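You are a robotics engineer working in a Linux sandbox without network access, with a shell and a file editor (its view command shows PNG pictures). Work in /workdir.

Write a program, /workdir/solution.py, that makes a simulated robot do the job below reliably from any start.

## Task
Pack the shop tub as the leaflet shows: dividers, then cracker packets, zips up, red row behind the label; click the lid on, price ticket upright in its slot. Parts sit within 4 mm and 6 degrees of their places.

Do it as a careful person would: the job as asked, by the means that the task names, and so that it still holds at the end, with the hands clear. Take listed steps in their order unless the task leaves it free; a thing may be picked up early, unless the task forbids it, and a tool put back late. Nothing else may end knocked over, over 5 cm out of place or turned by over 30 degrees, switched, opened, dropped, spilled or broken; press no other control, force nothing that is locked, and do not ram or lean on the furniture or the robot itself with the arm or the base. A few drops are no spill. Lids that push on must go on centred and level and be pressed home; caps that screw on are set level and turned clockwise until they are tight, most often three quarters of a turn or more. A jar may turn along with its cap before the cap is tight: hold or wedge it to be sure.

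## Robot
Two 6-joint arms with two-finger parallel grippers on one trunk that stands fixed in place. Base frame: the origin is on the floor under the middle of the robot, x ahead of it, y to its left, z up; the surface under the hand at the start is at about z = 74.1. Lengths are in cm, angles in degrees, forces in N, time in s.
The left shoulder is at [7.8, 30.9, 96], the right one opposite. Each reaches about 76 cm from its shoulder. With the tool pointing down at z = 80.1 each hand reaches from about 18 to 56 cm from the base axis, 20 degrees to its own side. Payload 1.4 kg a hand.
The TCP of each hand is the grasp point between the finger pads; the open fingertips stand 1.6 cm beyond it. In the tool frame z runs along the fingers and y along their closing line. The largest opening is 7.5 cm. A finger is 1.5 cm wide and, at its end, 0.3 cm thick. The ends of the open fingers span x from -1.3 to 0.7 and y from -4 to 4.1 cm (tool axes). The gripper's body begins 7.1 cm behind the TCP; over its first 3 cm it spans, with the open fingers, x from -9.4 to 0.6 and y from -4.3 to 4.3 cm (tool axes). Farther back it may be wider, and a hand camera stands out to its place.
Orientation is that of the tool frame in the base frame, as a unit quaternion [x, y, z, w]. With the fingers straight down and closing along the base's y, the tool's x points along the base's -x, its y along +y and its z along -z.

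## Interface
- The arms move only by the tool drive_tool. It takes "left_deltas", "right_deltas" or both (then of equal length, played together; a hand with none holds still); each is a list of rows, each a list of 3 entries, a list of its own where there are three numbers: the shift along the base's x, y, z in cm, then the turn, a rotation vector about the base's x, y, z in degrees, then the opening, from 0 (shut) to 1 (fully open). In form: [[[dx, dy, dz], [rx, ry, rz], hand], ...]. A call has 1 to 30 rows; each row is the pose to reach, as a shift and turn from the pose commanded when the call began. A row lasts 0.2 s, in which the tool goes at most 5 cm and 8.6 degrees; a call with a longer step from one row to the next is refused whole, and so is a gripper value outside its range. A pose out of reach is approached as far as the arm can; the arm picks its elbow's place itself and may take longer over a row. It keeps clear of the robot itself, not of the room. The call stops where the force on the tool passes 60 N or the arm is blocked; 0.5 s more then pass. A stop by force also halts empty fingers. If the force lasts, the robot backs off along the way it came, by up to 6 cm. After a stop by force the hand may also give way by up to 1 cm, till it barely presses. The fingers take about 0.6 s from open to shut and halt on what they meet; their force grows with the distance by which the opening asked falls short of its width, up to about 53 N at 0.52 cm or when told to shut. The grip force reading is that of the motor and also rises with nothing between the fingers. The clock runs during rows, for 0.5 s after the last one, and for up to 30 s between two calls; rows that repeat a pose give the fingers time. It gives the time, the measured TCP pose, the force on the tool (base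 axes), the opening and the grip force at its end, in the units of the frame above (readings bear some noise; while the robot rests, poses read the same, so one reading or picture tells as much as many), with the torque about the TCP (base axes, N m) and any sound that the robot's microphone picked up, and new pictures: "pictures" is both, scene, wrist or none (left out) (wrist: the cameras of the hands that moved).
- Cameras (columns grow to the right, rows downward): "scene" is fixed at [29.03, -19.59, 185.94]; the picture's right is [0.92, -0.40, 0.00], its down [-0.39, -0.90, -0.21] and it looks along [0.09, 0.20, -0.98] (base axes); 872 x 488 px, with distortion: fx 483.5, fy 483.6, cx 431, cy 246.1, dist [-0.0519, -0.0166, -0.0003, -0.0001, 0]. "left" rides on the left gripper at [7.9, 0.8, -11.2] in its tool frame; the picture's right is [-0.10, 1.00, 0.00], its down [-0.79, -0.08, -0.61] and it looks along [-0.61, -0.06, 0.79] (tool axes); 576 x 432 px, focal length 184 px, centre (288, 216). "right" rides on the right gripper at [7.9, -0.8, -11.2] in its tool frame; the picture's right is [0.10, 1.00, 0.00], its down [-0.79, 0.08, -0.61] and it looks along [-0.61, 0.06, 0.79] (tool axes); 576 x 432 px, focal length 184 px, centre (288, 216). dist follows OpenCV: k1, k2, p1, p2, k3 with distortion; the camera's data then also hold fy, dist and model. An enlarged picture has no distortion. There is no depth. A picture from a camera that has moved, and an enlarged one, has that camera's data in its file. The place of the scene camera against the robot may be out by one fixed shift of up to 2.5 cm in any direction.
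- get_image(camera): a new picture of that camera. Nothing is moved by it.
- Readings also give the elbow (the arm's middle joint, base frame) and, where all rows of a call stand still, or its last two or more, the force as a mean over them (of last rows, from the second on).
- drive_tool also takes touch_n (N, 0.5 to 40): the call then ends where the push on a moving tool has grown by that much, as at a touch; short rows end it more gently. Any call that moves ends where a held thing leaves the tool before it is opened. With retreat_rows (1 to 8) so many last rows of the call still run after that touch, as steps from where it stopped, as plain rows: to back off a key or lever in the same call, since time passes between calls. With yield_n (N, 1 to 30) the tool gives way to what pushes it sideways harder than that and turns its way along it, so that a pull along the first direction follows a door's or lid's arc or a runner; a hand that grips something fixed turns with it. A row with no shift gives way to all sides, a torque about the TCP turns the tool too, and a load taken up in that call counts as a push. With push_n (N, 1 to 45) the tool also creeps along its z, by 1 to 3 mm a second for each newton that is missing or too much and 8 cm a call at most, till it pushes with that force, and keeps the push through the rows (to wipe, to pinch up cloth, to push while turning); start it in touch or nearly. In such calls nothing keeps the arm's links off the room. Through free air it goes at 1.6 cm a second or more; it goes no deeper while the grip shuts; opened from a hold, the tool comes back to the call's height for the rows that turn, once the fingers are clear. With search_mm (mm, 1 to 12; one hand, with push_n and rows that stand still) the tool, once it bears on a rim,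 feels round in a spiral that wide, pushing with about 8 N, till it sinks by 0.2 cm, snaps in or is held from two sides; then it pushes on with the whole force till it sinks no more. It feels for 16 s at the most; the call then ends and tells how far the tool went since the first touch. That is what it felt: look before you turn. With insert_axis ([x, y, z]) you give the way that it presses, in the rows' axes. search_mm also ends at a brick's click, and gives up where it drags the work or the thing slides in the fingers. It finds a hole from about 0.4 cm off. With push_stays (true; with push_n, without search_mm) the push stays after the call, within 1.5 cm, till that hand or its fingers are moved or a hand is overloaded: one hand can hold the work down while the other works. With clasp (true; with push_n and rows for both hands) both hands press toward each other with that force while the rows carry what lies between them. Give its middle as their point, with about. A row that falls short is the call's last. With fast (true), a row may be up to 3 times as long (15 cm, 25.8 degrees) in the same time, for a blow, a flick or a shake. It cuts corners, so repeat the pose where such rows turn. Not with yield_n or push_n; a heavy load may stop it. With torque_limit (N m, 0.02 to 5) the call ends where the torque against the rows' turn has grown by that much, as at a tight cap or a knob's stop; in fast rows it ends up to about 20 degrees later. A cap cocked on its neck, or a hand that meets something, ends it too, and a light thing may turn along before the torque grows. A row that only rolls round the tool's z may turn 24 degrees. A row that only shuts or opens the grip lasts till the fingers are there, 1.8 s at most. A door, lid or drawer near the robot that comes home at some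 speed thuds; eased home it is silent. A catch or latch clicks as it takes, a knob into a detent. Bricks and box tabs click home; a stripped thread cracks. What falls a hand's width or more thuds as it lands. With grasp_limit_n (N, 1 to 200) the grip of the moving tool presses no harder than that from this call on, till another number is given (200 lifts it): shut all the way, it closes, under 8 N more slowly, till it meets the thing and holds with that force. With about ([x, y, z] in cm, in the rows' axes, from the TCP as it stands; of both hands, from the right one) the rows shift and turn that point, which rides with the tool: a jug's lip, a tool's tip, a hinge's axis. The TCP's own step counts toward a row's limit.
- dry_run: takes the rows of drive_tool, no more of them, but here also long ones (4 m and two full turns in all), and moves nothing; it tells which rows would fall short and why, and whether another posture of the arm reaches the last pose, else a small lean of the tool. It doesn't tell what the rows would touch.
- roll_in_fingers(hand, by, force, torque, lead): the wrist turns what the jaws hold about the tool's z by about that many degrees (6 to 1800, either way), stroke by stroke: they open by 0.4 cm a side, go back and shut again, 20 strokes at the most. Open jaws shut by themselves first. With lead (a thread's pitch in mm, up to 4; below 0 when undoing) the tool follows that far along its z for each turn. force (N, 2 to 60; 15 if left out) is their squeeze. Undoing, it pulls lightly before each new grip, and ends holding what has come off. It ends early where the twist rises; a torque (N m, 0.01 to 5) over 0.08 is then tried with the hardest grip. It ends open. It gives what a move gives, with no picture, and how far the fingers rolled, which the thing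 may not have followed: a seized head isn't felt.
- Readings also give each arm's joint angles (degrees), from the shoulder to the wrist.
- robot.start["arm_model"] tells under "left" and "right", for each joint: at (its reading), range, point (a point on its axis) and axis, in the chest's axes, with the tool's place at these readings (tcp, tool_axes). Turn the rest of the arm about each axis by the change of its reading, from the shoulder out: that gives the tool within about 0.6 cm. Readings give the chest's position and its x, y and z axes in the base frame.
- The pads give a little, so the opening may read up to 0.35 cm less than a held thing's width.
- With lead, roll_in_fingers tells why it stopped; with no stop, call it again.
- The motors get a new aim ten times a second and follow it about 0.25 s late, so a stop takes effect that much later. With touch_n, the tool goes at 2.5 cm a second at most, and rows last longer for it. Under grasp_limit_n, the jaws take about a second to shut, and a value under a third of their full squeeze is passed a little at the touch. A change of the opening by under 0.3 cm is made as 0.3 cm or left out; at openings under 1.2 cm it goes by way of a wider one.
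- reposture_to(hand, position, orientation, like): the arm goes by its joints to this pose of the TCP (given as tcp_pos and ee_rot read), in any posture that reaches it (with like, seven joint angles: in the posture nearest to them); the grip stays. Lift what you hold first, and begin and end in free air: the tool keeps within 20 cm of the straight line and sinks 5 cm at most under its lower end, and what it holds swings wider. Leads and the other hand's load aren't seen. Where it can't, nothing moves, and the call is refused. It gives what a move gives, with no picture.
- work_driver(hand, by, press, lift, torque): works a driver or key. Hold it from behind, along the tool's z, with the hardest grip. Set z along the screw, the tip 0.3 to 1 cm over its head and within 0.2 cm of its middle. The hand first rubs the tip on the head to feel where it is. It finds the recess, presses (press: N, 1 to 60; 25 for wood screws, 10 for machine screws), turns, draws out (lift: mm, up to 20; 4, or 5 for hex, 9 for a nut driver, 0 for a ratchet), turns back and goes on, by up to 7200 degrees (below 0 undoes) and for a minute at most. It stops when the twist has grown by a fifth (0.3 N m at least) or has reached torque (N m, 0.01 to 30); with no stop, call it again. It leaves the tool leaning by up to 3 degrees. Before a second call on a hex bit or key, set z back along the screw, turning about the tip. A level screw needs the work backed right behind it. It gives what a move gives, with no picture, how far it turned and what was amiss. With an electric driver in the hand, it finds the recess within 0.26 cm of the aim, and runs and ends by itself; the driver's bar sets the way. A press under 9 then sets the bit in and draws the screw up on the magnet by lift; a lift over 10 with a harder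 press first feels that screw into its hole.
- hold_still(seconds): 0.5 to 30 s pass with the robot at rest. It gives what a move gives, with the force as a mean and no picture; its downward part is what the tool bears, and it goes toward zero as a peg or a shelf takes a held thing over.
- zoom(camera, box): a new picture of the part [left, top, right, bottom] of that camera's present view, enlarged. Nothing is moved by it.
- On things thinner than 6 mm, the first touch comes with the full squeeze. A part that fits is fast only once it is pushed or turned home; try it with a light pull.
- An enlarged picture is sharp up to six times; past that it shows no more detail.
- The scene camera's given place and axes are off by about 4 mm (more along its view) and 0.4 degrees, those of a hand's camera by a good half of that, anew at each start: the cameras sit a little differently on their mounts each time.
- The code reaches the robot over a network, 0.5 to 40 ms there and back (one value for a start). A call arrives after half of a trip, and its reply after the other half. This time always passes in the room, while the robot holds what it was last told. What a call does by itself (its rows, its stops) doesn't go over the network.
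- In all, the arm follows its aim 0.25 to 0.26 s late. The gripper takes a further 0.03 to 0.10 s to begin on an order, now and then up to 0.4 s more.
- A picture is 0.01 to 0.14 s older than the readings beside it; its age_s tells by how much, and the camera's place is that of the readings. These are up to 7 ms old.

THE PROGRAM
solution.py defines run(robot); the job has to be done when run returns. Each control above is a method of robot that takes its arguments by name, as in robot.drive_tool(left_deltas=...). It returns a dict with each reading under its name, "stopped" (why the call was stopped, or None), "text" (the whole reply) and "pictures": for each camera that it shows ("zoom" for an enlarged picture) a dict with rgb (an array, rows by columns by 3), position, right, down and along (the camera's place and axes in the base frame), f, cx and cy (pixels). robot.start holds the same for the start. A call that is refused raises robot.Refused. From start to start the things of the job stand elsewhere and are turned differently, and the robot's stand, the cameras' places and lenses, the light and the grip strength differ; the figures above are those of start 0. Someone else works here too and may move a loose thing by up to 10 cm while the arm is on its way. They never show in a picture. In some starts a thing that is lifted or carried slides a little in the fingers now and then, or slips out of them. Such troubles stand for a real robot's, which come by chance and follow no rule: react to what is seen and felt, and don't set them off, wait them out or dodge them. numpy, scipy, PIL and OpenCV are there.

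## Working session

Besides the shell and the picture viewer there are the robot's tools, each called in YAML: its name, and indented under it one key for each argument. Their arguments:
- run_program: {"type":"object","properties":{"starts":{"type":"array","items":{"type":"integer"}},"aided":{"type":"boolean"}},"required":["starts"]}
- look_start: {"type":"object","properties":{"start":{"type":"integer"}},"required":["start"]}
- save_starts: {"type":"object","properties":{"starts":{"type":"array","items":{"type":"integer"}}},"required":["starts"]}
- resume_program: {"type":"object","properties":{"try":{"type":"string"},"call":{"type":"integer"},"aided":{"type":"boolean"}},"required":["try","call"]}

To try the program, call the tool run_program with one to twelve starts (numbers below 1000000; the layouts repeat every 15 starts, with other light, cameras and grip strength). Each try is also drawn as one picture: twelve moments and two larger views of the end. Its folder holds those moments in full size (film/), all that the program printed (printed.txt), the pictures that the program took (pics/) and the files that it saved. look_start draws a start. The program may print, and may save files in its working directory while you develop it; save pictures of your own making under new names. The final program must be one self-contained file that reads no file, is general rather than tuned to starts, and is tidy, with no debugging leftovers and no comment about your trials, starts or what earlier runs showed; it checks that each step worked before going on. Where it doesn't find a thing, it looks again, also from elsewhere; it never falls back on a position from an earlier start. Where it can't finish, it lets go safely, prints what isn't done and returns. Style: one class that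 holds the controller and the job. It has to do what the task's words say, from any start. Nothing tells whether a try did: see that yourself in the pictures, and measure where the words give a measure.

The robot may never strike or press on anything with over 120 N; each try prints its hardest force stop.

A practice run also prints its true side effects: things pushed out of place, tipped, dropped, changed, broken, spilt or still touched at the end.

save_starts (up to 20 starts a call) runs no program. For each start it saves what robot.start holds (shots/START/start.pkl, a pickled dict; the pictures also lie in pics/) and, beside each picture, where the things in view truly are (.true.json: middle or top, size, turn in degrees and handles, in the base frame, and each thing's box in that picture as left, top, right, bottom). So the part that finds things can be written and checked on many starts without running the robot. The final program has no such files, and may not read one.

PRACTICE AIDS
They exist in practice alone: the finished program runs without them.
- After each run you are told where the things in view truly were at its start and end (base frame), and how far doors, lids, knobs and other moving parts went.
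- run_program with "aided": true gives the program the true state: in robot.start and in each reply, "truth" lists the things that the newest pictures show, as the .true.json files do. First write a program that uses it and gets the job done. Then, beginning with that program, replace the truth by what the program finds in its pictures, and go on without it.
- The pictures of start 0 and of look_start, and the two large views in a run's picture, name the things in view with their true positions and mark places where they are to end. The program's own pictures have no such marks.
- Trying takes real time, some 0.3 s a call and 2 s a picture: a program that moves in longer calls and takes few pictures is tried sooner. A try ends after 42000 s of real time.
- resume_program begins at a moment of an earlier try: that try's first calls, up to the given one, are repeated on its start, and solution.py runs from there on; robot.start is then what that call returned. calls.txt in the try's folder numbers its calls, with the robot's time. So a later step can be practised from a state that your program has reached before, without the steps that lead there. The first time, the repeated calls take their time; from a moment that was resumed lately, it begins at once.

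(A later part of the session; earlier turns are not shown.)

```bash
cd /workdir; sed -n 1,420p src/e_job.py
```

```text
    # ------------------------------------------------------------ survey

    def prepare_job(self):
        def upright(length, width, height):
            return -length, length, -width, width, 0, height

        def plate(name, make, length, height):
            return self.new_thing(name, make(), upright(length, PLATE.half, height), enough=.5, arm=self.left,
                                  shapes=(make(), make(False)), wrinkled=False, post=SIDE_POST,
                                  bite=-.3, opening=2.1, release=1.2, squeeze=200, rolls=9)

        self.tub = self.new_thing('tub', tub_model(), upright(TUB.length, TUB.width, TUB.height), enough=.55)
        self.rack = self.new_thing('rack', rack_model(), (-RACK.length, RACK.length, -8.4, 5.9, 0, RACK.height),
                                   [(0, RACK.pitch), (1.5, 0)], enough=.45)
        self.tray = self.new_thing('tray', tray_model(), upright(10.45, 8.85, TRAY.height),
                                   [(0, TRAY.row), (TRAY.pitch, 0)], enough=.42)
        self.lid = self.new_thing('lid', lid_model(), upright(LID.length, LID.width, LID.top), arm=self.left,
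                                  shapes=[lid_model()] * 2, wrinkled=False, post=SIDE_POST,
                                  bite=-.1, opening=3., release=3., squeeze=200, rolls=21)
        self.ticket = plate('ticket', ticket_model, TICKET.width, TICKET.height)
        self.shorts = [plate('short divider', short_model, PLATE.short, PLATE.height) for _ in range(2)]
        self.longs = [plate('long divider', long_model, PLATE.long, PLATE.height) for _ in range(3)]
        pillow = packet_model()
        self.packets = [self.new_thing('packet', pillow, upright(PACKET.width, PACKET.half, PACKET.height), enough=.45,
                                       arm=self.right, shapes=[pillow] * 2, wrinkled=True, post=FRONT_POST,
                                       bite=1., opening=2.4, release=1., squeeze=12, rolls=6) for _ in range(12)]
        for slot, part in enumerate([self.ticket, *self.shorts, *self.longs], -3):
            part.home = self.rack, shift(0, slot * RACK.pitch, RACK.foot)
            self.assume(part, *part.home, sigmas(.05, .3))
        for k, part in enumerate(self.packets):
            part.home = self.tray, shift((k % 3 - 1) * TRAY.pitch, (k // 3 - 1.5) * TRAY.row, TRAY.foot)
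            part.settled = False
            self.assume(part, *part.home, sigmas(.1, 1.))
        for thing in (self.tub, self.rack, self.tray, self.lid):
            self.assume_standing(thing, shift(-100, 0))
            thing.origin = None
        self.site = None

    def other(self, arm):
        return self.left if arm is self.right else self.right

    def parts_of(self, stand):
        return [part for part in self.things if part.parent is stand]

    def near(self, thing, pose, length, angle):
        return (np.abs(untwist(inverse(pose) @ self.pose(thing))) < sigmas(length, angle)).all()

    def park(self, arm, post=SIDE_POST):
        """Takes a hand out of the other's way, to where its camera overlooks the packing place."""
        x, y, z, yaw, pitch = post
        pose = shift(x, y * arm.side, z) @ tool(yaw * arm.side, pitch)
        if np.linalg.norm(self.pose(arm)[:3, 3] - pose[:3, 3]) > 3:
            self.travel(arm, pose, None if self.carried(arm) else 1.2)

    def discover(self, arm, thing, middle, extent, yaws=np.arange(-145, -34, 6.)):
        """Finds a thing somewhere round middle, from one lookout after another."""
        for aside, yaw, pitch, distance in ((0, 0, 20, 42), (8, 20, 25, 38), (-8, -20, 25, 38), (0, 0, 40, 42)):
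            point = np.array([middle[0] - 3, middle[1] + aside, ORIGIN[2]])
            poses = (self.vantage(arm, point, self.bearing(arm, point) / 2 + yaw, pitch + more, 0, distance + more / 2)
                     for more in range(0, 31, 5))
            if self.lookout(arm, poses) and self.find(arm, thing, middle, extent, yaws):
                return
        raise Setback('the %s was not found' % thing.name)

    def overlook(self, arm, pose, yaw, pitch, roll, distance):
        """Takes a camera over a place, from the side that yaw gives, leaning as the reach asks."""
        point = apply(pose, (0, -1, 3))
        bearing = self.bearing(arm, point)
        poses = (self.vantage(arm, point, bearing + yaw, pitch + more * np.cos(yaw * DEG),
                              roll - more * np.sin(yaw * DEG), distance + more / 4) for more in range(0, 31, 5))
        return self.lookout(arm, poses)

    def calibrate(self, arm, thing):
        """Looks at a thing from several sides, which brings out the arm's hidden errors."""
        for side in ((0, 25, 0, 30), (60, 10, -15, 27), (0, 15, 15, 28), (-65, 10, 20, 28), (-20, 35, -15, 36)):
            if self.overlook(arm, self.pose(thing), *side):
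                self.locate(arm, thing)

    def sample_tints(self, view):
        """The colour that shines through each packet's shoulder, and on how many px it shows."""
        u, w = np.mgrid[-1.6:1.7:.15, 5.4:7.3:.15].reshape(2, -1)
        picture, samples = np.log(cv2.GaussianBlur(view.rgb, (0, 0), 1.5) + 5), np.zeros((12, 3))
        for sample, packet in zip(samples, self.packets):
            pose = inverse(self.eye(view.arm)) @ self.pose(packet)
            eye = inverse(pose)[:3, 3] - (0, 0, 6.5)
            points = apply(pose, np.c_[u, np.sign(eye[1]) * np.minimum((8.3 - w) / 2.4, .9), w])
            spots = project(view, points)
            clear = ((spots > 2) & (spots < np.array(picture.shape[1::-1]) - 3)).all(1)
            self.cover(view, packet)
            for cover, blocks in view.covers:
                clear &= ~hidden(apply(inverse(cover), points), inverse(cover)[:3, 3], blocks + (-.2, .2))
            if clear.sum() > 20:
                red, green, blue = picture[tuple(spots[clear].round().astype(int).T[::-1])].T
                facing = max(abs(eye[1]) / np.linalg.norm(eye) - .15, 0)
                sample[:] = np.mean(red - green), np.mean(blue - green), clear.mean() * facing
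        return samples

    def sort_packets(self):
        """Tells the packets' colours, three of each, from as many looks as it takes to be sure."""
        arm, tray, names = self.right, self.tray, np.repeat(list(COLOURS), 3)
        wanted = np.array([COLOURS[name] for name in names])
        wanted -= wanted.mean(0)
        looks, doubt = [], 1.
        for yaw, pitch, distance in ((0, 25, 34), (-20, 15, 32), (20, 35, 36), (25, 15, 30), (-25, 30, 34)):
            facing = heading(self.pose(tray)) + 90 - self.bearing(arm, self.pose(tray)[:3, 3])
            if self.overlook(arm, self.pose(tray), facing + yaw, pitch, 0, distance):
                self.locate(arm, tray)
                shoulders = [apply(self.pose(packet), (0, 0, 7)) for packet in self.packets]
                looks.append(self.sample_tints(self.photograph(arm, shoulders, 3.)))
            if len(looks) < 3:
                continue
            samples, weights, tints = np.array(looks)[..., :2], np.array(looks)[..., 2:] + 1e-6, np.zeros((12, 2))
            for _ in range(8):
                casts = ((samples - tints) * weights).sum(1, keepdims=True) / weights.sum(1, keepdims=True)
                tints = ((samples - casts) * weights).sum(0) / weights.sum(0)
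            tints = (tints - tints.mean(0)) * wanted.std() / tints.std(0).mean()
            costs = np.square(tints[:, None] - wanted).sum(2)
            rows, chosen = linear_sum_assignment(costs)
            doubt = costs[rows, chosen].sum() / np.square(wanted).sum()
            for packet, name in zip(self.packets, names[chosen]):
                packet.name = name + ' packet'
            if (names[costs.argmin(1)] == names[chosen]).all() and weights.sum(0).min() > .2:
                break
        if doubt > .4:
            raise Setback('the packets\' colours could not be told')

    def survey(self):
        for arm in self.arms:
            self.park(arm)
        self.discover(self.right, self.tray, (50, -27), (14, 22))
        self.calibrate(self.right, self.tray)
        self.sort_packets()
        self.park(self.right)
        self.discover(self.left, self.rack, (50, 32), (16, 24))
        self.calibrate(self.left, self.rack)
        self.discover(self.left, self.lid, (70, 35), (17, 21))
        self.discover(self.left, self.tub, (55, 0), (12, 20))
        self.seek(self.right, self.tub)

    def seek(self, arm, thing):
        """Searches for a thing round its last known place, first without moving."""
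        pose = self.pose(thing)
        around = pose[:2, 3], (12, 12), heading(pose) + SWING
        if not self.find(arm, thing, *around):
            self.park(self.other(arm))
            self.discover(arm, thing, *around)

    def locate(self, arm, thing, *beside):
        """Looks at a standing thing again, and at those beside; searches for it if it is no longer where it was."""
        view = self.photograph(arm, self.extent(thing, *beside))
        if not self.track(view, thing):
            return self.seek(arm, thing)
        for other in beside:
            self.track(view, other)

    # ------------------------------------------------------------ shifting things on the table

    def approach(self, arm, stand, choose, rise, opening):
        """Hovers over the grasp that choose() gives in the frame of stand, until a look confirms it."""
        for _ in range(5):
            grasp = choose()
            if grasp is None:
                raise OutOfReach('the %s is out of reach' % stand.name)
            before = self.pose(stand) @ grasp
            self.travel(arm, self.above(arm, before, rise), opening)
            hover = self.pose(arm)
            self.locate(arm, stand)
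            moved = untwist(inverse(before) @ self.pose(stand) @ grasp) / sigmas(1, 6)
            stayed = np.linalg.norm(self.pose(arm)[:3, 3] - hover[:3, 3]) < 1.5
            if np.linalg.norm(moved) < 1 and stayed and self.reaches(arm, self.pose(stand) @ grasp):
                return grasp
        raise Setback('the %s does not stay in its place' % stand.name)

    def descend(self, arm, target, touch=12):
        """Comes down on a pose from straight above; returns by how much it was stopped short."""
        over = shift(z=2.5) @ target
        self.glide(arm, over if self.reaches(arm, over) else self.above(arm, target, 2.5))
        for _ in range(3):
            self.glide(arm, target, touch_n=touch)
            short = self.pose(arm)[2, 3] - target[2, 3]
            if short > -.15 and (short < .3 or arm.force[2] > 4):
                break
        return short

    def berth(self, stand, *poses):
        """How far a stand would stay from the other things on its way through the poses."""
        points = box_points(stand.hull)
        way = [blend(a, b, part) for a, b in zip(poses, poses[1:]) for part in np.linspace(.15, 1, 7)] or poses
        return self.room(np.vstack([apply(pose, points) for pose in way]), stand, *self.parts_of(stand)).min()

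    def detours(self, stand, goal):
        """Poses by way of which a stand may slide to goal, those that keep clear of the other things first."""
        start = self.pose(stand)
        poses = [blend(start, goal, .5), shift(y=goal[1, 3] - start[1, 3]) @ start, shift(goal[0, 3] - start[0, 3]) @ start]
        poses += [shift(x, y) @ blend(start, goal, part) for part in (0, .5) for x in (-3, -7) for y in (0, -3, 3)]
        return sorted(poses, key=lambda pose: -min(self.berth(stand, start, pose, goal), 1.5))

    def first_grip(self, arm, stand, grasps, opening, *poses):
        """The first grasp that the arm reaches with the stand at each pose, clear of the other things."""
        probes, own = self.probes(arm, opening), self.parts_of(stand) if stand is self.tub else []
        for grasp in grasps:
            if (all(self.reaches(arm, pose @ grasp, shift(z=1.5) @ pose @ grasp) for pose in poses)
                    and self.headroom(apply(poses[0] @ grasp, probes), stand, *own) > .15):
                return grasp
        return None

    def slide(self, arm, stand, goal, grasps, opening):
        """Takes a stand by a wall and slides it to goal, round whatever is in the way."""
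        self.park(self.other(arm))
        grasp = self.approach(arm, stand, lambda: self.first_grip(arm, stand, grasps, opening, self.pose(stand), goal),
                              max(12 - grasps[0][2, 3], 5), opening)
        start = self.pose(stand)
        stand.origin = start if stand.origin is None else stand.origin
        if self.descend(arm, start @ grasp) > .5:
            self.lift(arm, 3, 7)
            return
        detour = next((pose for pose in self.detours(stand, goal) if self.reaches(arm, pose @ grasp)), start)
        self.set_grip(arm, 0, grasp_limit_n=30)
        with suppress(Slipped):
            self.glide(arm, *(shift(z=.3) @ pose @ grasp for pose in (start, detour, goal)), goal @ grasp, pace=1.)
        self.set_grip(arm, opening)
        self.assume_standing(stand, self.pose(arm) @ inverse(grasp), 1., 6.)
        self.lift(arm, 3, 9)
        self.locate(arm, stand)

    def slide_tub(self, goal):
        """Slides the tub by an end wall or by its lid's ridge, with the hand that stands more upright there."""
        tub, options = self.tub, []
        aside, depth = (-.5, -.3) if any(part.wrinkled for part in self.parts_of(tub)) else (0, .7)
        for arm in self.arms:
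            grasps = [shift(-arm.side * (TUB.length - .1), v, TUB.height - depth) @ tool(90, pitch)
                      for pitch in range(15, 51, 5) for v in (aside, aside - TUB.row)]
            if self.lid.parent is tub:
                grasps = [shift(z=LID.seat + LID.top) @ tool(flip, pitch) for pitch in (15, 30) for flip in (0, 180)]
            grasp = self.first_grip(arm, tub, grasps, 2.6, shift(1.) @ self.pose(tub), goal)
            if grasp is not None and not self.carried(arm):
                options.append((grasp[2, 2], arm, grasps))
        if not options:
            raise OutOfReach('the tub is out of reach')
        _, arm, grasps = min(options, key=lambda option: option[0])
        self.slide(arm, tub, goal, grasps, 2.6)
        self.locate(self.other(arm), tub)

    def fetch_tub(self):
        """Brings the tub to a place where both hands reach all of it."""
        if self.site is None:
            self.site = max((on_table(x, y) @ turn(W, -90) for x in (37, 35.5, 34) for y in (-1, 1, -3)),
                            key=lambda pose: min(self.berth(self.tub, pose), 3.5))
        for _ in range(4):
            if self.near(self.tub, self.site, 1.5, 7):
                return
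            with suppress(OutOfReach):
                self.slide_tub(self.site)
        raise Setback('the tub could not be brought to the packing place')

    def slide_tray(self, goal):
        """Slides the tray by the front wall of an empty pocket."""
        pockets = [packet.home[1] for packet in self.packets if packet.parent is not self.tray]
        grasps = [pocket @ shift(u, -1.38, TRAY.height - TRAY.foot - .2) @ tool(flip, pitch)
                  for pocket in pockets for flip, u in ((180, 1.5), (0, -1.5), (0, 0)) for pitch in (15, 25)]
        self.slide(self.right, self.tray, goal, grasps, 1.8)

    def bring_tray(self, packet):
        """Slides the tray as little as it takes to have all its packets within reach, or at least this one."""
        tray, start = self.tray, self.pose(self.tray)
        moves = sorted(product(range(-14, 1, 2), range(-10, 5, 2), (0, -12, 12)),
                       key=lambda move: np.linalg.norm(np.multiply(move, (1, 1.5, .4))))
        goals = [shift(x, y) @ start @ turn(W, angle) for x, y, angle in moves[1:]]
        for wanted, spare in ((self.parts_of(tray), 2.), ([packet], 1.)):
            for goal in goals:
                if (self.berth(tray, goal) > 1.5 and self.berth(tray, start, self.detours(tray, goal)[0], goal) > 1
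                        and all(self.least_roll(part, shift(spare) @ goal @ part.base) <= part.rolls
                                for part in wanted[::-1])):
                    return self.slide_tray(goal)
        raise Setback('the %s cannot be brought within reach' % packet.name)

    def slide_rack(self, goal):
        """Slides the rack by a pair of bars from which the divider is gone."""
        grasps = [shift(0, v, RACK.height + .8) @ tool(flip, pitch, out * roll) for roll in (0, 5, 10, 15)
                  for v in (2 * RACK.pitch, 0) for pitch in (15, 25) for flip, out in ((0, 1), (180, -1))]
        self.slide(self.left, self.rack, goal, grasps, 2.1)

    def drag(self, arm, spot, way):
        """Presses the fingertip down from a spot and draws it along; returns the shift that it made."""
        self.glide(arm, spot @ shift(z=-1.5), spot, pace=.8)
        self.press(arm, 3)
        start = self.pose(arm)
        self.glide(arm, shift(*way) @ start, pace=.6, wait=1, push_n=3, insert_axis=[0, 0, -1])
        end = self.pose(arm)
        self.glide(arm, end @ shift(z=-1), pace=.6)
        walled_in = self.room(end[None, :3, 3])[0] < -1
        self.lift(arm, *(10, 11) if walled_in else (2, 7))
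        return shift(*(end - start)[:2, 3])

    def drag_lid(self, way, spots, opening, tilts):
        """Draws the lid over the table, with the lower fingertip pressed down from one of the spots."""
        arm, lid = self.left, self.lid
        grasps = [shift(*spot) @ tool(flip, pitch, out * tilt) @ shift(0, -out * opening / 2, -TIP) for tilt in tilts
                  for spot in spots for pitch in (15, 25, 5, 35) for flip, out in ((0, 1), (180, -1))]

        def choose():
            return self.first_grip(arm, lid, grasps, opening, self.pose(lid), shift(*way) @ self.pose(lid))

        grasp = self.approach(arm, lid, choose, 4., opening)
        self.assume_standing(lid, self.drag(arm, self.pose(lid) @ grasp, way) @ self.pose(lid), 1.2, 7.)
        self.locate(arm, lid)

    def bring_lid(self):
        """Draws the lid in until its ridge can be taken, and the rack too where that is in the way."""
        lid, arm = self.lid, self.left
        behind_ridge = 10, [(0, 1.5, LID.top + .5)], 0., range(10, 46, 5)
        in_slot = 6, [(u, .35, LID.top + .5) for u in (0, -2, 2)], 1.55, (54, 58, 62)
        hooks = behind_ridge, in_slot, (6, [(0, -4.5, LID.height + .7)], 0., (45, 50, 55, 60))
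        for _ in range(10):
            pose = self.pose(lid)
            inward = -self.outward(arm, pose)
            ways = np.arange(0, 26.)
            rolls = [self.least_roll(lid, shift(*way * inward) @ pose) for way in ways]
            free = next((way - 1 for way in ways[1:] if self.berth(lid, shift(*way * inward) @ pose) < 1.2), ways[-1])
            enough, easy = (next((way for way, roll in zip(ways, rolls) if roll <= most), ways[-1])
                            for most in (lid.rolls - 3, 6))
            if rolls[0] <= 9 or (rolls[0] <= lid.rolls and free < 3):
                return
            if free < enough:
                self.slide_rack(shift(*min(easy - free + 1, 12) * inward) @ self.pose(self.rack))
                continue
            for most, *hook in hooks:
                with suppress(OutOfReach):
                    self.drag_lid(min(easy, free, most) * inward, *hook)
                    break
        raise Setback('the lid could not be drawn within reach')

    # ------------------------------------------------------------ taking and setting parts

    def grasps(self, part, pose):
        """The reachable grasps on the top of a part at this pose, those with the least roll first."""
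        arm, top = part.arm, shift(z=part.hull[2, 1] + part.bite)
        for roll in range(0, part.rolls + 1, 3):
            for flip in (0, 180)[::arm.side]:
                outward = np.sign((pose @ tool(flip))[:3, 1] @ self.outward(arm, pose))
                for pitch in (15, 20, 25, 10):
                    grasp = top @ tool(flip, pitch, outward * roll)
                    if (self.reaches(arm, pose @ grasp, shift(z=2) @ pose @ grasp)
                            and self.raised(arm, pose @ grasp, 7) is not None):
                        yield roll, grasp, top @ tool(flip, pitch)

    def least_roll(self, part, pose):
        return next(self.grasps(part, pose), (90,))[0]

    def facing(self, arm, pose, grasp):
        """The way round, of the two that look alike, in which an arm can hold a part at a pose."""
        return next((half for half in (np.eye(4), turn(W, 180)) if self.reaches(arm, pose @ half @ grasp)), None)

    def seize(self, arm, part, grasp, squeeze, widths=(EMPTY, OPEN)):
        """Shuts the fingers on a part; opens them again unless they halt within the widths."""
        opening = arm.width
        try:
            self.set_grip(arm, 0, grasp_limit_n=squeeze)
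        except Slipped:  # drawn out of the other hand
            self.set_grip(arm, 0)
        if not widths[0] < arm.width < widths[1]:
            self.set_grip(arm, opening)
            return False
        part.grasp, part.settled = grasp, False
        self.assume(part, arm, inverse(grasp), np.zeros(6))
        self.loosen(part, sigmas((.3, .05, .25), (4, 4, 1) if part.fallen else (.7, 1.2, .7)), grasp)
        return True

    def take(self, part, hover):
        """Takes a standing part by its top, in a way that lets the arm bring it to hover in the tub's frame."""
        arm, stand = part.arm, part.parent or part

        def choose():
            for _, grasp, held in self.grasps(part, self.pose(part)):
                if self.facing(arm, shift(.7) @ self.pose(self.tub) @ hover, held) is not None:
                    part.grasp = held
                    return inverse(self.pose(stand)) @ self.pose(part) @ grasp
            return None

        self.park(self.other(arm), part.post)
        for _ in range(2):
            grasp = self.approach(arm, stand, choose, 5., 1.5 if stand is self.tub else part.opening)
            part.source = self.pose(part)
            taken = self.descend(arm, self.pose(stand) @ grasp) < .45 and self.seize(arm, part, part.grasp, part.squeeze)
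            self.lift(arm, *(10, 11) if stand is self.tub else (3, 7))
            if taken:
                return
        raise (Setback if stand is part else Slipped)('the %s could not be taken' % part.name)

    def miss(self, part, goal):
        """How far a part is from goal in the tub's frame: at its foot, or at its middle once it is let go."""
        middle = shift(z=part.hull[2, 1] / 2 * (not self.is_arm(part.parent)))
        return np.abs(untwist(inverse(self.pose(self.tub) @ goal @ middle) @ self.pose(part) @ middle))

    def inspect(self, arm, part):
        """Looks at the tub and at a part that the arm is setting into it; tells whether a camera saw the part."""
        seen = False
        for eye in (self.other(arm), arm):
            view = self.photograph(eye, self.extent(self.tub, part), 1.)
            self.track(view, self.tub)
            if not part.wrinkled or self.height(self.pose(part)) > TUB.height - 1:
                seen |= self.track(view, part)
        return seen

    def bring(self, part, goal, **options):
        return self.glide(part.parent, self.pose(self.tub) @ goal @ inverse(self.in_hand(part)), **options)

    def carry(self, part, hover):
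        """Carries a held part to hover in the tub's frame; returns the way round that it faces."""
        arm, tub = part.parent, self.tub
        for _ in range(4):
            self.park(self.other(arm), part.post)
            before, grasp = self.pose(tub), inverse(self.in_hand(part))
            half = self.facing(arm, before @ hover, grasp)
            if half is None:
                self.site = NEAR_SITE
            else:
                self.travel(arm, before @ hover @ half @ grasp)
            self.locate(self.other(arm), tub, part)
```

```bash
cd /workdir; sed -n 421,830p src/e_job.py; cat src/z_end.py
```

```text
            if half is not None and np.linalg.norm((self.pose(tub) - before)[:2, 3]) < 1.5:
                return half
            self.fetch_tub()
        raise Setback('the %s could not be brought over the tub' % part.name)

    def lower(self, part, place, stages, slack):
        """Lowers a held part, setting it straight at each (rise, tolerance); tells whether it got to its place."""
        for rise, tolerance in stages:
            for _ in range(4):
                self.bring(part, shift(z=rise) @ place, touch_n=8)
                if not self.inspect(part.parent, part) and rise == stages[0][0]:
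                    self.assume(part, None, inverse(on_table()) @ part.source, np.zeros(6))
                    raise Slipped('the %s has not come with the hand' % part.name)
                miss = self.miss(part, shift(z=rise) @ place)
                if (miss < tolerance).all() or miss[2] > .7:
                    break
            if miss[2] > .7:
                return False
        self.bring(part, place, touch_n=8, pace=.4)
        return (self.miss(part, place) < slack).all()

    def let_go(self, part, place):
        arm = part.parent
        self.relax(arm)
        self.set_grip(arm, part.release)
        self.assume(part, self.tub, place, sigmas((.15, .1, .3), (1.5, 2, 1)))
        self.lift(arm, 5, 8)
        self.inspect(arm, part)

    def insert(self, part, place, stages, slack, fasten=lambda arm: True):
        """Sets a part into its place in the tub's frame; where it is stopped, it tries a little aside."""
        hover = shift(z=stages[0][0] + .5) @ place
        for _ in range(8):
            try:
                if part.fallen and self.recover(part, place, shift(.7) @ NEAR_SITE @ hover, slack):
                    return
                if not self.is_arm(part.parent):
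                    self.take(part, hover)
                goal = place @ self.carry(part, hover)
                aside = turn(W, 137.5 * part.stops)[:3, 0] * np.sqrt(part.stops / 3) * stages[1][1][:3]
                if self.lower(part, goal @ shift(*aside), stages, slack) and fasten(part.parent):
                    self.let_go(part, goal)
                    if (self.miss(part, goal) < slack).all():
                        return
                else:
                    self.relax(part.parent)
                    self.bring(part, shift(z=stages[0][0]) @ goal)
                    self.jolt(part)
                    part.stops, part.post = part.stops + 1, FRONT_POST if part.post == SIDE_POST else SIDE_POST
            except Slipped:
                self.lose(part)
        raise Setback('the %s does not go into its place' % part.name)

    # ------------------------------------------------------------ parts that have fallen

    def lose(self, part):
        part.fallen, part.shape, part.source = True, part.shapes[1], self.pose(part)
        self.assume_standing(part, shift(-100, 0))

    def look_round(self, arm, part, middle, extent, distance):
        """Pairs of pictures of a place from all sides, each with its camera's pose and what may hide the part."""
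        place, views = shift(middle[0], middle[1] + 1, middle[2] - 3), []
        corners = middle + box_points([(-extent, extent), (-extent, extent), (-3, 3)])
        corners = corners[np.hypot(*(corners - middle).T[:2]) < 1.1 * extent]
        self.park(self.other(arm))
        for yaw, pitch, roll in ((65, 10, -20), (20, -12, 0), (0, 22, 0), (-75, 0, 12)):
            if not self.overlook(arm, place, yaw, pitch, roll, distance):
                continue
            for aside in (0, 3.5):
                self.glide(arm, shift(*-aside * self.outward(arm, self.pose(arm))) @ self.pose(arm), pace=1.2)
                view = self.photograph(arm, corners)
                for stand in (self.tray, self.rack, self.tub):
                    self.track(view, stand)
                self.cover(view, part)
                view.eye = self.eye(arm)
                views.append(view)
        return views

    def hunt(self, part):
        """Searches for a part round where it was last known, then farther off; a closer look settles each find."""
        last = apply(part.source, part.hull.mean(1))
        places = [(np.r_[last[:2] + aside, ORIGIN[2] + 3], 15)
                  for aside in ((0, 0), (12, 0), (-6, 14), (-6, -14), (14, 20), (14, -20))]
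        for middle, wide in (places[0], (last - 2 * W, 6), *places[1:]):
            for extent, distance, enough in ((wide, 34, .55), (8.5, 27, .8)):
                self.assume_standing(part, shift(-100, 0))
                arm = part.arm if abs(middle[1]) < 10 else self.left if middle[1] > 0 else self.right
                found = self.make_out(self.look_round(arm, part, middle, extent, distance), part, middle, extent)
                middle = apply(found.pose, part.hull.mean(1))
                if found.merit < enough:
                    break
            else:
                part.source = found.pose
                return self.assume(part, None, inverse(on_table()) @ found.pose, sigmas(.12, 1.2))
        raise Setback('the %s has fallen and was not found' % part.name)

    def holds(self, part):
        """The ways to take a part that lies anyhow: by its top, by its faces at another side, or by two sides."""
        length, half, height = part.hull[:, 1]
        for pitch, flip, roll in product((15, 25, 5, -8), (0, 180), (0, -10, 10, -20, 20)):
            top = shift(z=height + part.bite)
            yield Record(grasp=top @ tool(flip, pitch, roll), held=top @ tool(flip, pitch), opening=part.opening - .4,
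                         widths=(EMPTY, 2 if part is self.lid else .8), squeeze=part.squeeze, top=True, flat=False,
                         cost=abs(roll) / 25 + abs(pitch - 15) / 60)
        if part is self.lid:
            return
        spots = [(u, w, np.sign(u) * 90) for u in (-length, length) for w in (.27 * height, .5 * height)]
        spots += [(u, 0, 180) for u in ((0, 1.5 - length, length - 1.5) if length > 4 else (0,))]
        for (u, w, angle), flip, pitch in product(spots, (0, 180), range(-45, 46, 15)):
            grasp = shift(u, 0, w) @ turn(V, angle) @ shift(z=-.3) @ tool(flip, pitch)
            yield Record(grasp=grasp, held=grasp, opening=half + 1.8, widths=(max(half - .1, EMPTY), 2 * half + .4),
                         squeeze=part.squeeze, top=False, flat=False, cost=1 + abs(pitch) / 90)
        if length > 4:
            yaw, width, spots = 0, height, [(u, 0, height / 2) for u in (-4.4, 4.4)]
        else:
            yaw, width, spots = 90, 2 * length, [(0, 0, height * share) for share in (.42, .25, .58)]
        rolls = (0, -12, 12) if part.wrinkled else (0,)
        for spot, side, flip, pitch, roll in product(spots, (-90, 90), (0, 180), range(-30, 46, 15), rolls):
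            dip = 0 if part.wrinkled else max(np.sin(pitch * DEG) * TIP_CORNERS)
            face = shift(*spot) @ turn(U, side) @ turn(W, yaw) @ shift(z=dip - .65 * half)
            grasp = face @ tool(flip, pitch, roll) @ shift(z=-TIP)
            yield Record(grasp=grasp, held=grasp, opening=width + 1., widths=(width - 1.2, width + .6),
                         squeeze=20 if length > 4 else 4, top=False, flat=not part.wrinkled,
                         cost=1.2 + abs(pitch) / 60 + abs(roll) / 30)

    def risk(self, part, target, opening):
        """How much a hand at target would crowd the table and the things other than the part."""
        points = apply(target @ shift(z=-.6), hand_points(opening, .5))
        return np.maximum(.3 - np.minimum(self.room(points, part, exact=True), points[:, 2] - ORIGIN[2]), 0).sum()

    def safest(self, part, holds, suits):
        """The hold that is least risky, counting it as a risk if it does not suit: the risk, the arm, the hold."""
        pose, best = self.pose(part), (np.inf, np.inf, None, None)
        for hold, arm in product(sorted(holds, key=lambda hold: hold.cost), self.arms):
            target = pose @ hold.grasp
            if (hold.cost < best[0] and target[2, 2] < -.55 and self.reaches(arm, target, target @ shift(z=-4))
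                    and self.reaches(arm, shift(*self.outward(arm, pose) + 2 * W) @ target)):
                risk = self.risk(part, target, hold.opening)
                if hold.cost + risk < best[0] and not suits(arm, hold):
                    risk += 6
                if hold.cost + risk < best[0]:
                    best = hold.cost + risk, risk, arm, hold
        return best[1:]

    def make_room(self, part):
        """Slides a stand away from a part that has fallen on the table beside it; tells whether there was one."""
        points = apply(self.pose(part), box_points(part.hull, 1.))
        feet = points[points[:, 2] < ORIGIN[2] + .6]

        def gap(stand, pose, spots):
            local = apply(inverse(pose), spots)[:, :2]
            return np.maximum(stand.hull[:2, 0] - local, local - stand.hull[:2, 1]).max(1).min(initial=4.)

        for stand, slide in ((self.tub, self.slide_tub), (self.tray, self.slide_tray), (self.rack, self.slide_rack)):
            start = self.pose(stand)
            goals = [shift(*way) @ start for way in sorted(product(range(-6, 5, 2), range(-6, 7, 2)), key=np.linalg.norm)]
            goal = max(goals, key=lambda goal: gap(stand, goal, points) - 9 * (self.berth(stand, goal) < 1))
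            if len(feet) and gap(stand, start, feet) > -1 and gap(stand, goal, points) > gap(stand, start, points) + 1:
                with suppress(OutOfReach):
                    slide(goal)
                    return True
        return False

    def nudge(self, part):
        """Draws a fallen part by a fingertip to where it is easier to take; tells whether there is such a place."""
        pose, way = self.pose(part), ZERO
        points, middle = apply(pose, box_points(part.hull, 1.)), apply(pose, part.hull.mean(1))

        def cramp(way):
            far = min(np.hypot(*(middle + way - arm.chain.points[0])[:2]) for arm in self.arms) - 45
            room = self.room(points + way + 3 * W, part, exact=True)
            return np.square(np.maximum(3 - room, 0)).mean() + max(far, 0) / 10

        def suits(arm, tip):
            ends = [shift(*share * way) @ pose @ tip.grasp for share in (.5, 1)]
            return self.reaches(arm, *ends) and all(self.risk(part, end, 0) < 1.5 for end in ends)

        for _ in range(14):
            way = min((way + (x, y, 0) for x, y in product((0, -.5, .5), repeat=2)), key=cramp)
        if np.linalg.norm(way) < .9:
            return False
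        back = -way / np.linalg.norm(way)
        spots = (apply(pose, np.unique(box_points(part.hull * [[1], [0], [1]], 2.), axis=0)) + middle) / 2
        spots = [(spot + (part.hull[1, 1] + .6) * W, 1 + np.linalg.norm(spot - middle + back) / 2) for spot in spots]
        if points[:, 2].min() < ORIGIN[2] + .6:
            behind = middle + (((points - middle) @ back).max() + 1.5) * back
            spots.append((np.r_[behind[:2], ORIGIN[2] + 1], 0))
        tips = [Record(grasp=inverse(pose) @ shift(*spot) @ tool(yaw, pitch) @ shift(z=-TIP), opening=0.,
                       cost=cost + pitch / 100 + tool(yaw)[:3, 0] @ back / 4)
                for spot, cost in spots for yaw in range(-120, 121, 30) for pitch in (5, 30, 45)]
        risk, arm, tip = self.safest(part, tips, suits)
        if risk < 1.5:
            self.close_in(arm, part, tip)
            part.source = self.drag(arm, self.pose(part) @ tip.grasp, way) @ pose
        return risk < 1.5

    def close_in(self, arm, part, hold):
        """Brings a hand to just short of its hold on a fallen part, looking on the way."""
        self.park(self.other(arm))
        self.travel(arm, self.above(arm, self.pose(part) @ hold.grasp @ shift(z=-4), 7), hold.opening)
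        for back in (4, 2):
            view = self.photograph(arm, self.extent(part), 5.)
            for thing in (self.tray, self.rack, self.tub, part):
                self.track(view, thing)
            self.glide(arm, self.pose(part) @ hold.grasp @ shift(z=-back), touch_n=10)

    def pick_up(self, arm, part, hold):
        self.close_in(arm, part, hold)
        self.track(self.photograph(arm, self.extent(part)), part)
        target = self.pose(part) @ hold.grasp
        self.glide(arm, target @ shift(z=-1.2), target, touch_n=8, pace=.4)
        if hold.flat and abs(self.pose(part)[2, 1]) > .99:
            self.press(arm, 4, 16)
        if (inverse(target) @ self.pose(arm))[2, 3] > -.6:
            self.seize(arm, part, hold.held, hold.squeeze, hold.widths)
        self.lift(arm, 10, 11)

    def meeting(self, part, giver, held, openings, hover):
        """Where the other hand best takes a held part by its top: the joints' margin, the part's pose, the grasp."""
        taker, options = self.other(giver), [(-1, None, None)]
        holding = apply(held, np.vstack([hand_points(opening) for opening in openings]))
        taking = hand_points(part.opening)
        needed = np.where(taking[:, 2] > -2, .4, 1.9) + .3 * len(openings)
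        grasps = [shift(z=part.hull[2, 1] + part.bite) @ tool(flip, pitch) for pitch in (15, 25, 5) for flip in (0, 180)]
        grasps = [grasp for grasp in grasps if (cdist(holding, apply(grasp, taking)) > needed).all()
                  and self.facing(taker, hover, grasp) is not None]

        def ease(arm, pose):
            if apply(pose, (-4.4, 0, -20))[1] * arm.side < 7 or pose[2, 2] > .2:
                return -1
            sets = [self.joints_for(arm, pose @ shift(z=-back)) for back in (0, 8)]
            return min(-1 if joints is None else np.abs(arm.limits.T - joints).min() for joints in sets)

        for quaternion in np.random.default_rng(0).normal(size=(1500 * bool(grasps), 4)):
            pose = frame(from_quaternion(quaternion), (44, 0, ORIGIN[2] + 23)) @ shift(*-part.hull.mean(1))
            giving = ease(giver, pose @ held)
            options += [(min(giving, ease(taker, pose @ grasp)), pose, grasp) for grasp in grasps if giving > 0]
        return max(options, key=lambda option: option[0])

    def hand_over(self, part, hover):
        """Passes a part to the other hand, which takes it by its top; tells whether that worked."""
        giver, taker, width = part.parent, self.other(part.parent), part.parent.width
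        for _ in range(4):
            _, pose, grasp = self.meeting(part, giver, inverse(self.in_hand(part)), [width], hover)
            if pose is None:
                break
            self.park(taker)
            self.travel(giver, pose @ inverse(self.in_hand(part)))
            self.travel(taker, self.pose(part) @ grasp @ shift(z=-8), part.opening)
            for back in (5, 2.5, 0):
                for arm in (giver, taker):
                    self.track(self.photograph(arm, self.extent(part)), part)
                self.glide(taker, *(self.pose(part) @ grasp @ shift(z=-depth) for depth in (back + 2, back)), pace=.6)
            taken = self.seize(taker, part, grasp, part.squeeze, (EMPTY, .8))
            if taken:
                self.set_grip(giver, width + 1.4)
            free = giver if taken else taker
            self.glide(free, self.pose(free) @ shift(z=-7), pace=1.)
            if taken:
                return True
            self.jolt(part)
        return False

    def set_down(self, arm):
        """Lays what a hand holds on the freest spot of the table."""
        part = self.carried(arm)
        if part is None:
            return
        probes = self.probes(arm, arm.width + 1.5)
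        hand = frame(part.source[:3, :3]) @ shift(*-part.hull.mean(1)) @ inverse(self.in_hand(part))
        hand = shift(z=-apply(hand, probes)[:, 2].min()) @ hand
        body = apply(self.in_hand(part), box_points(part.hull))
        targets = [on_table(x, y) @ turn(W, yaw) @ hand
                   for yaw, x, y in product((0, -45, 45, -90, 90), (32, 40, 48), range(-18, 25, 6))]
        target = max(targets, key=lambda pose: (self.reaches(arm, pose, shift(z=4) @ pose),
                                                self.room(apply(pose, probes)).min() > 1.5,
                                                self.room(apply(pose, body)).min()))
        self.park(self.other(arm))
        self.travel(arm, self.above(arm, target, 6))
        self.descend(arm, target, 6)
        self.set_grip(arm, arm.width + 1.5)
        self.lose(part)
        self.lift(arm, 4, 10)

    def recover(self, part, place, hover, slack):
        """Gets a fallen part into a hand that can bring it to hover; tells whether it has fallen into its place."""
        def suits(arm, hold):
            if hold.top:
                return self.facing(arm, hover, hold.held) is not None
            return self.meeting(part, arm, hold.held, hold.widths, hover)[0] > 5

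        holds = list(self.holds(part))
        for count in range(8):
            if self.is_arm(part.parent):
                if np.isclose(part.grasp[2, 3], part.hull[2, 1] + part.bite) or self.hand_over(part, hover):
                    part.fallen, part.shape = False, part.shapes[0]
                    self.fetch_tub()
                    return False
                self.set_down(part.parent)
            self.hunt(part)
            for goal in (place, place @ turn(W, 180)):
                if (self.miss(part, goal) < slack).all() and part is not self.lid:
                    part.fallen, part.shape = False, part.shapes[0]
                    self.assume(part, self.tub, goal, sigmas(.15, 1.5))
                    return True
            risk, arm, hold = self.safest(part, holds, suits)
            if risk > 1.5 and count < 5 and (self.make_room(part) or (risk > 8 or count % 2) and self.nudge(part)):
                continue
            if risk < 25:
                hold.cost += .7
                self.pick_up(arm, part, hold)
        raise Setback('the %s has fallen and could not be picked up' % part.name)

    # ------------------------------------------------------------ the job

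    def set_divider(self, plate, place):
        stages = [(TUB.height + .5, sigmas((.12, .2, .4), (2, 1.2, 1.5))),
                  (PLATE.height + .7, sigmas((.1, .1, .4), (2, 1, 1.))), (.6, sigmas((.3, .25, .4), (3, 2, 2)))]
        self.insert(plate, place, stages, sigmas((.35, .35, .3), (5, 2.5, 3)))

    def set_packet(self, colour, number, place):
        packet = [packet for packet in self.packets if packet.name.startswith(colour)][number]
        if packet.parent is self.tray and self.least_roll(packet, shift(.5) @ self.pose(packet)) > packet.rolls:
            self.bring_tray(packet)
        stages = [(TUB.height + .5, sigmas((.2, .2, .5), (2, 2, 3))),
                  (PLATE.height + .7, sigmas((.12, .25, .4), (2, 1.5, 3))), (.8, sigmas((.4, .4, .5), (3, 3, 4)))]
        self.insert(packet, place, stages, sigmas((.4, .4, .4), (5, 5, 6)))

    def click(self, arm):
        """Presses the lid harder and harder until it is heard to snap on."""
        for force in (15, 25, 35, 45, 45):
            if 'snap' not in self.heard:
                self.press(arm, force, 12)
        self.loosen(self.tub, sigmas((.8, .8, 0), (0, 0, 3)))
        return 'snap' in self.heard

    def close_lid(self):
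        lid, tub = self.lid, self.tub
        if lid.parent is None and not lid.fallen:
            self.park(self.right)
            self.discover(self.left, lid, self.pose(lid)[:2, 3], (12, 12), heading(self.pose(lid)) + SWING)
            self.bring_lid()
        self.heard = ''
        stages = [(2.5, sigmas((.2, .2, .5), (1.5, 1.5, 1.5))), (.9, sigmas((.1, .1, .25), (.8, .6, .5)))]
        self.insert(lid, shift(z=LID.seat), stages, sigmas((.7, .7, .4), (5, 5, 3)), self.click)
        self.things = [thing for thing in self.things if thing is not lid]
        tub.shape, tub.hull[2, 1] = placed(lid.shape, shift(z=LID.seat), tub.hull), LID.seat + LID.top
        self.loosen(tub, sigmas((.2, .2, .12), (.1, .1, .5)))

    def set_ticket(self):
        depth = LID.top - LID.floor
        stages = [(depth + 1.2, sigmas((.2, .2, .4), (2, 1.5, 1.5))), (depth + .3, sigmas((.08, .06, .15), (2, 1, .8))),
                  (.4, sigmas((.3, .25, .4), (3, 3, 3)))]
        self.insert(self.ticket, shift(z=LID.seat + LID.floor), stages, sigmas((.35, .35, .35), (5, 4, 4)))

    def put_back(self, stand, move):
        for _ in range(3):
            if stand.origin is None or self.near(stand, stand.origin, 2, 15):
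                return
            move(stand.origin)
        raise Setback('the %s is not back in its place' % stand.name)

    def steps(self):
        floor = shift(z=TUB.floor)
        yield 'finding the things', self.survey
        yield 'fetching the tub', self.fetch_tub
        for plate, u in zip(self.shorts, (TUB.groove, -TUB.groove)):
            yield 'short divider', partial(self.set_divider, plate, floor @ shift(u) @ turn(W, 90))
        for plate, v in zip(self.longs, (TUB.row, 0, -TUB.row)):
            yield 'long divider', partial(self.set_divider, plate, floor @ shift(0, v))
        for row, colour in enumerate(COLOURS):
            for number in range(3):
                place = floor @ shift((1 - number) * TUB.cell, (row - 1.5) * TUB.row)
                yield colour + ' packet', partial(self.set_packet, colour, number, place)
        yield 'tray back in its place', partial(self.put_back, self.tray, self.slide_tray)
        yield 'lid', self.close_lid
        yield 'ticket', self.set_ticket
        yield 'rack back in its place', partial(self.put_back, self.rack, self.slide_rack)
        for arm in self.arms:
            yield arm.name + ' hand clear', partial(self.park, arm)

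    def attempt(self, step):
        """Does a step, afresh after a setback; returns the last setback if it never worked."""
        for _ in range(3):
            try:
                return step()
            except (Setback, self.robot.Refused) as trouble:
                setback = trouble
        return setback

    def give_up(self):
        for arm in self.arms:
            for move in (partial(self.lift, straight=5, rise=10), self.set_down, self.park):
                with suppress(Setback, self.robot.Refused):
                    move(arm)

    def work(self):
        steps = list(self.steps())
        for count, (_, step) in enumerate(steps):
            setback = self.attempt(step)
            if setback is not None:
                self.give_up()
                print('Stopped: %s. Not done: %s.' % (setback, ', '.join(name for name, _ in steps[count:])))
                return
        print('The tub is packed, its lid is on and the ticket stands in its slot.')


class Setback(Exception):
    """A step that did not work out."""


class OutOfReach(Setback):
    """A thing stands where the hand cannot take it."""


class Slipped(Setback):
    """A thing has left the fingers."""


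def run(robot):
    Packer(robot).work()
```

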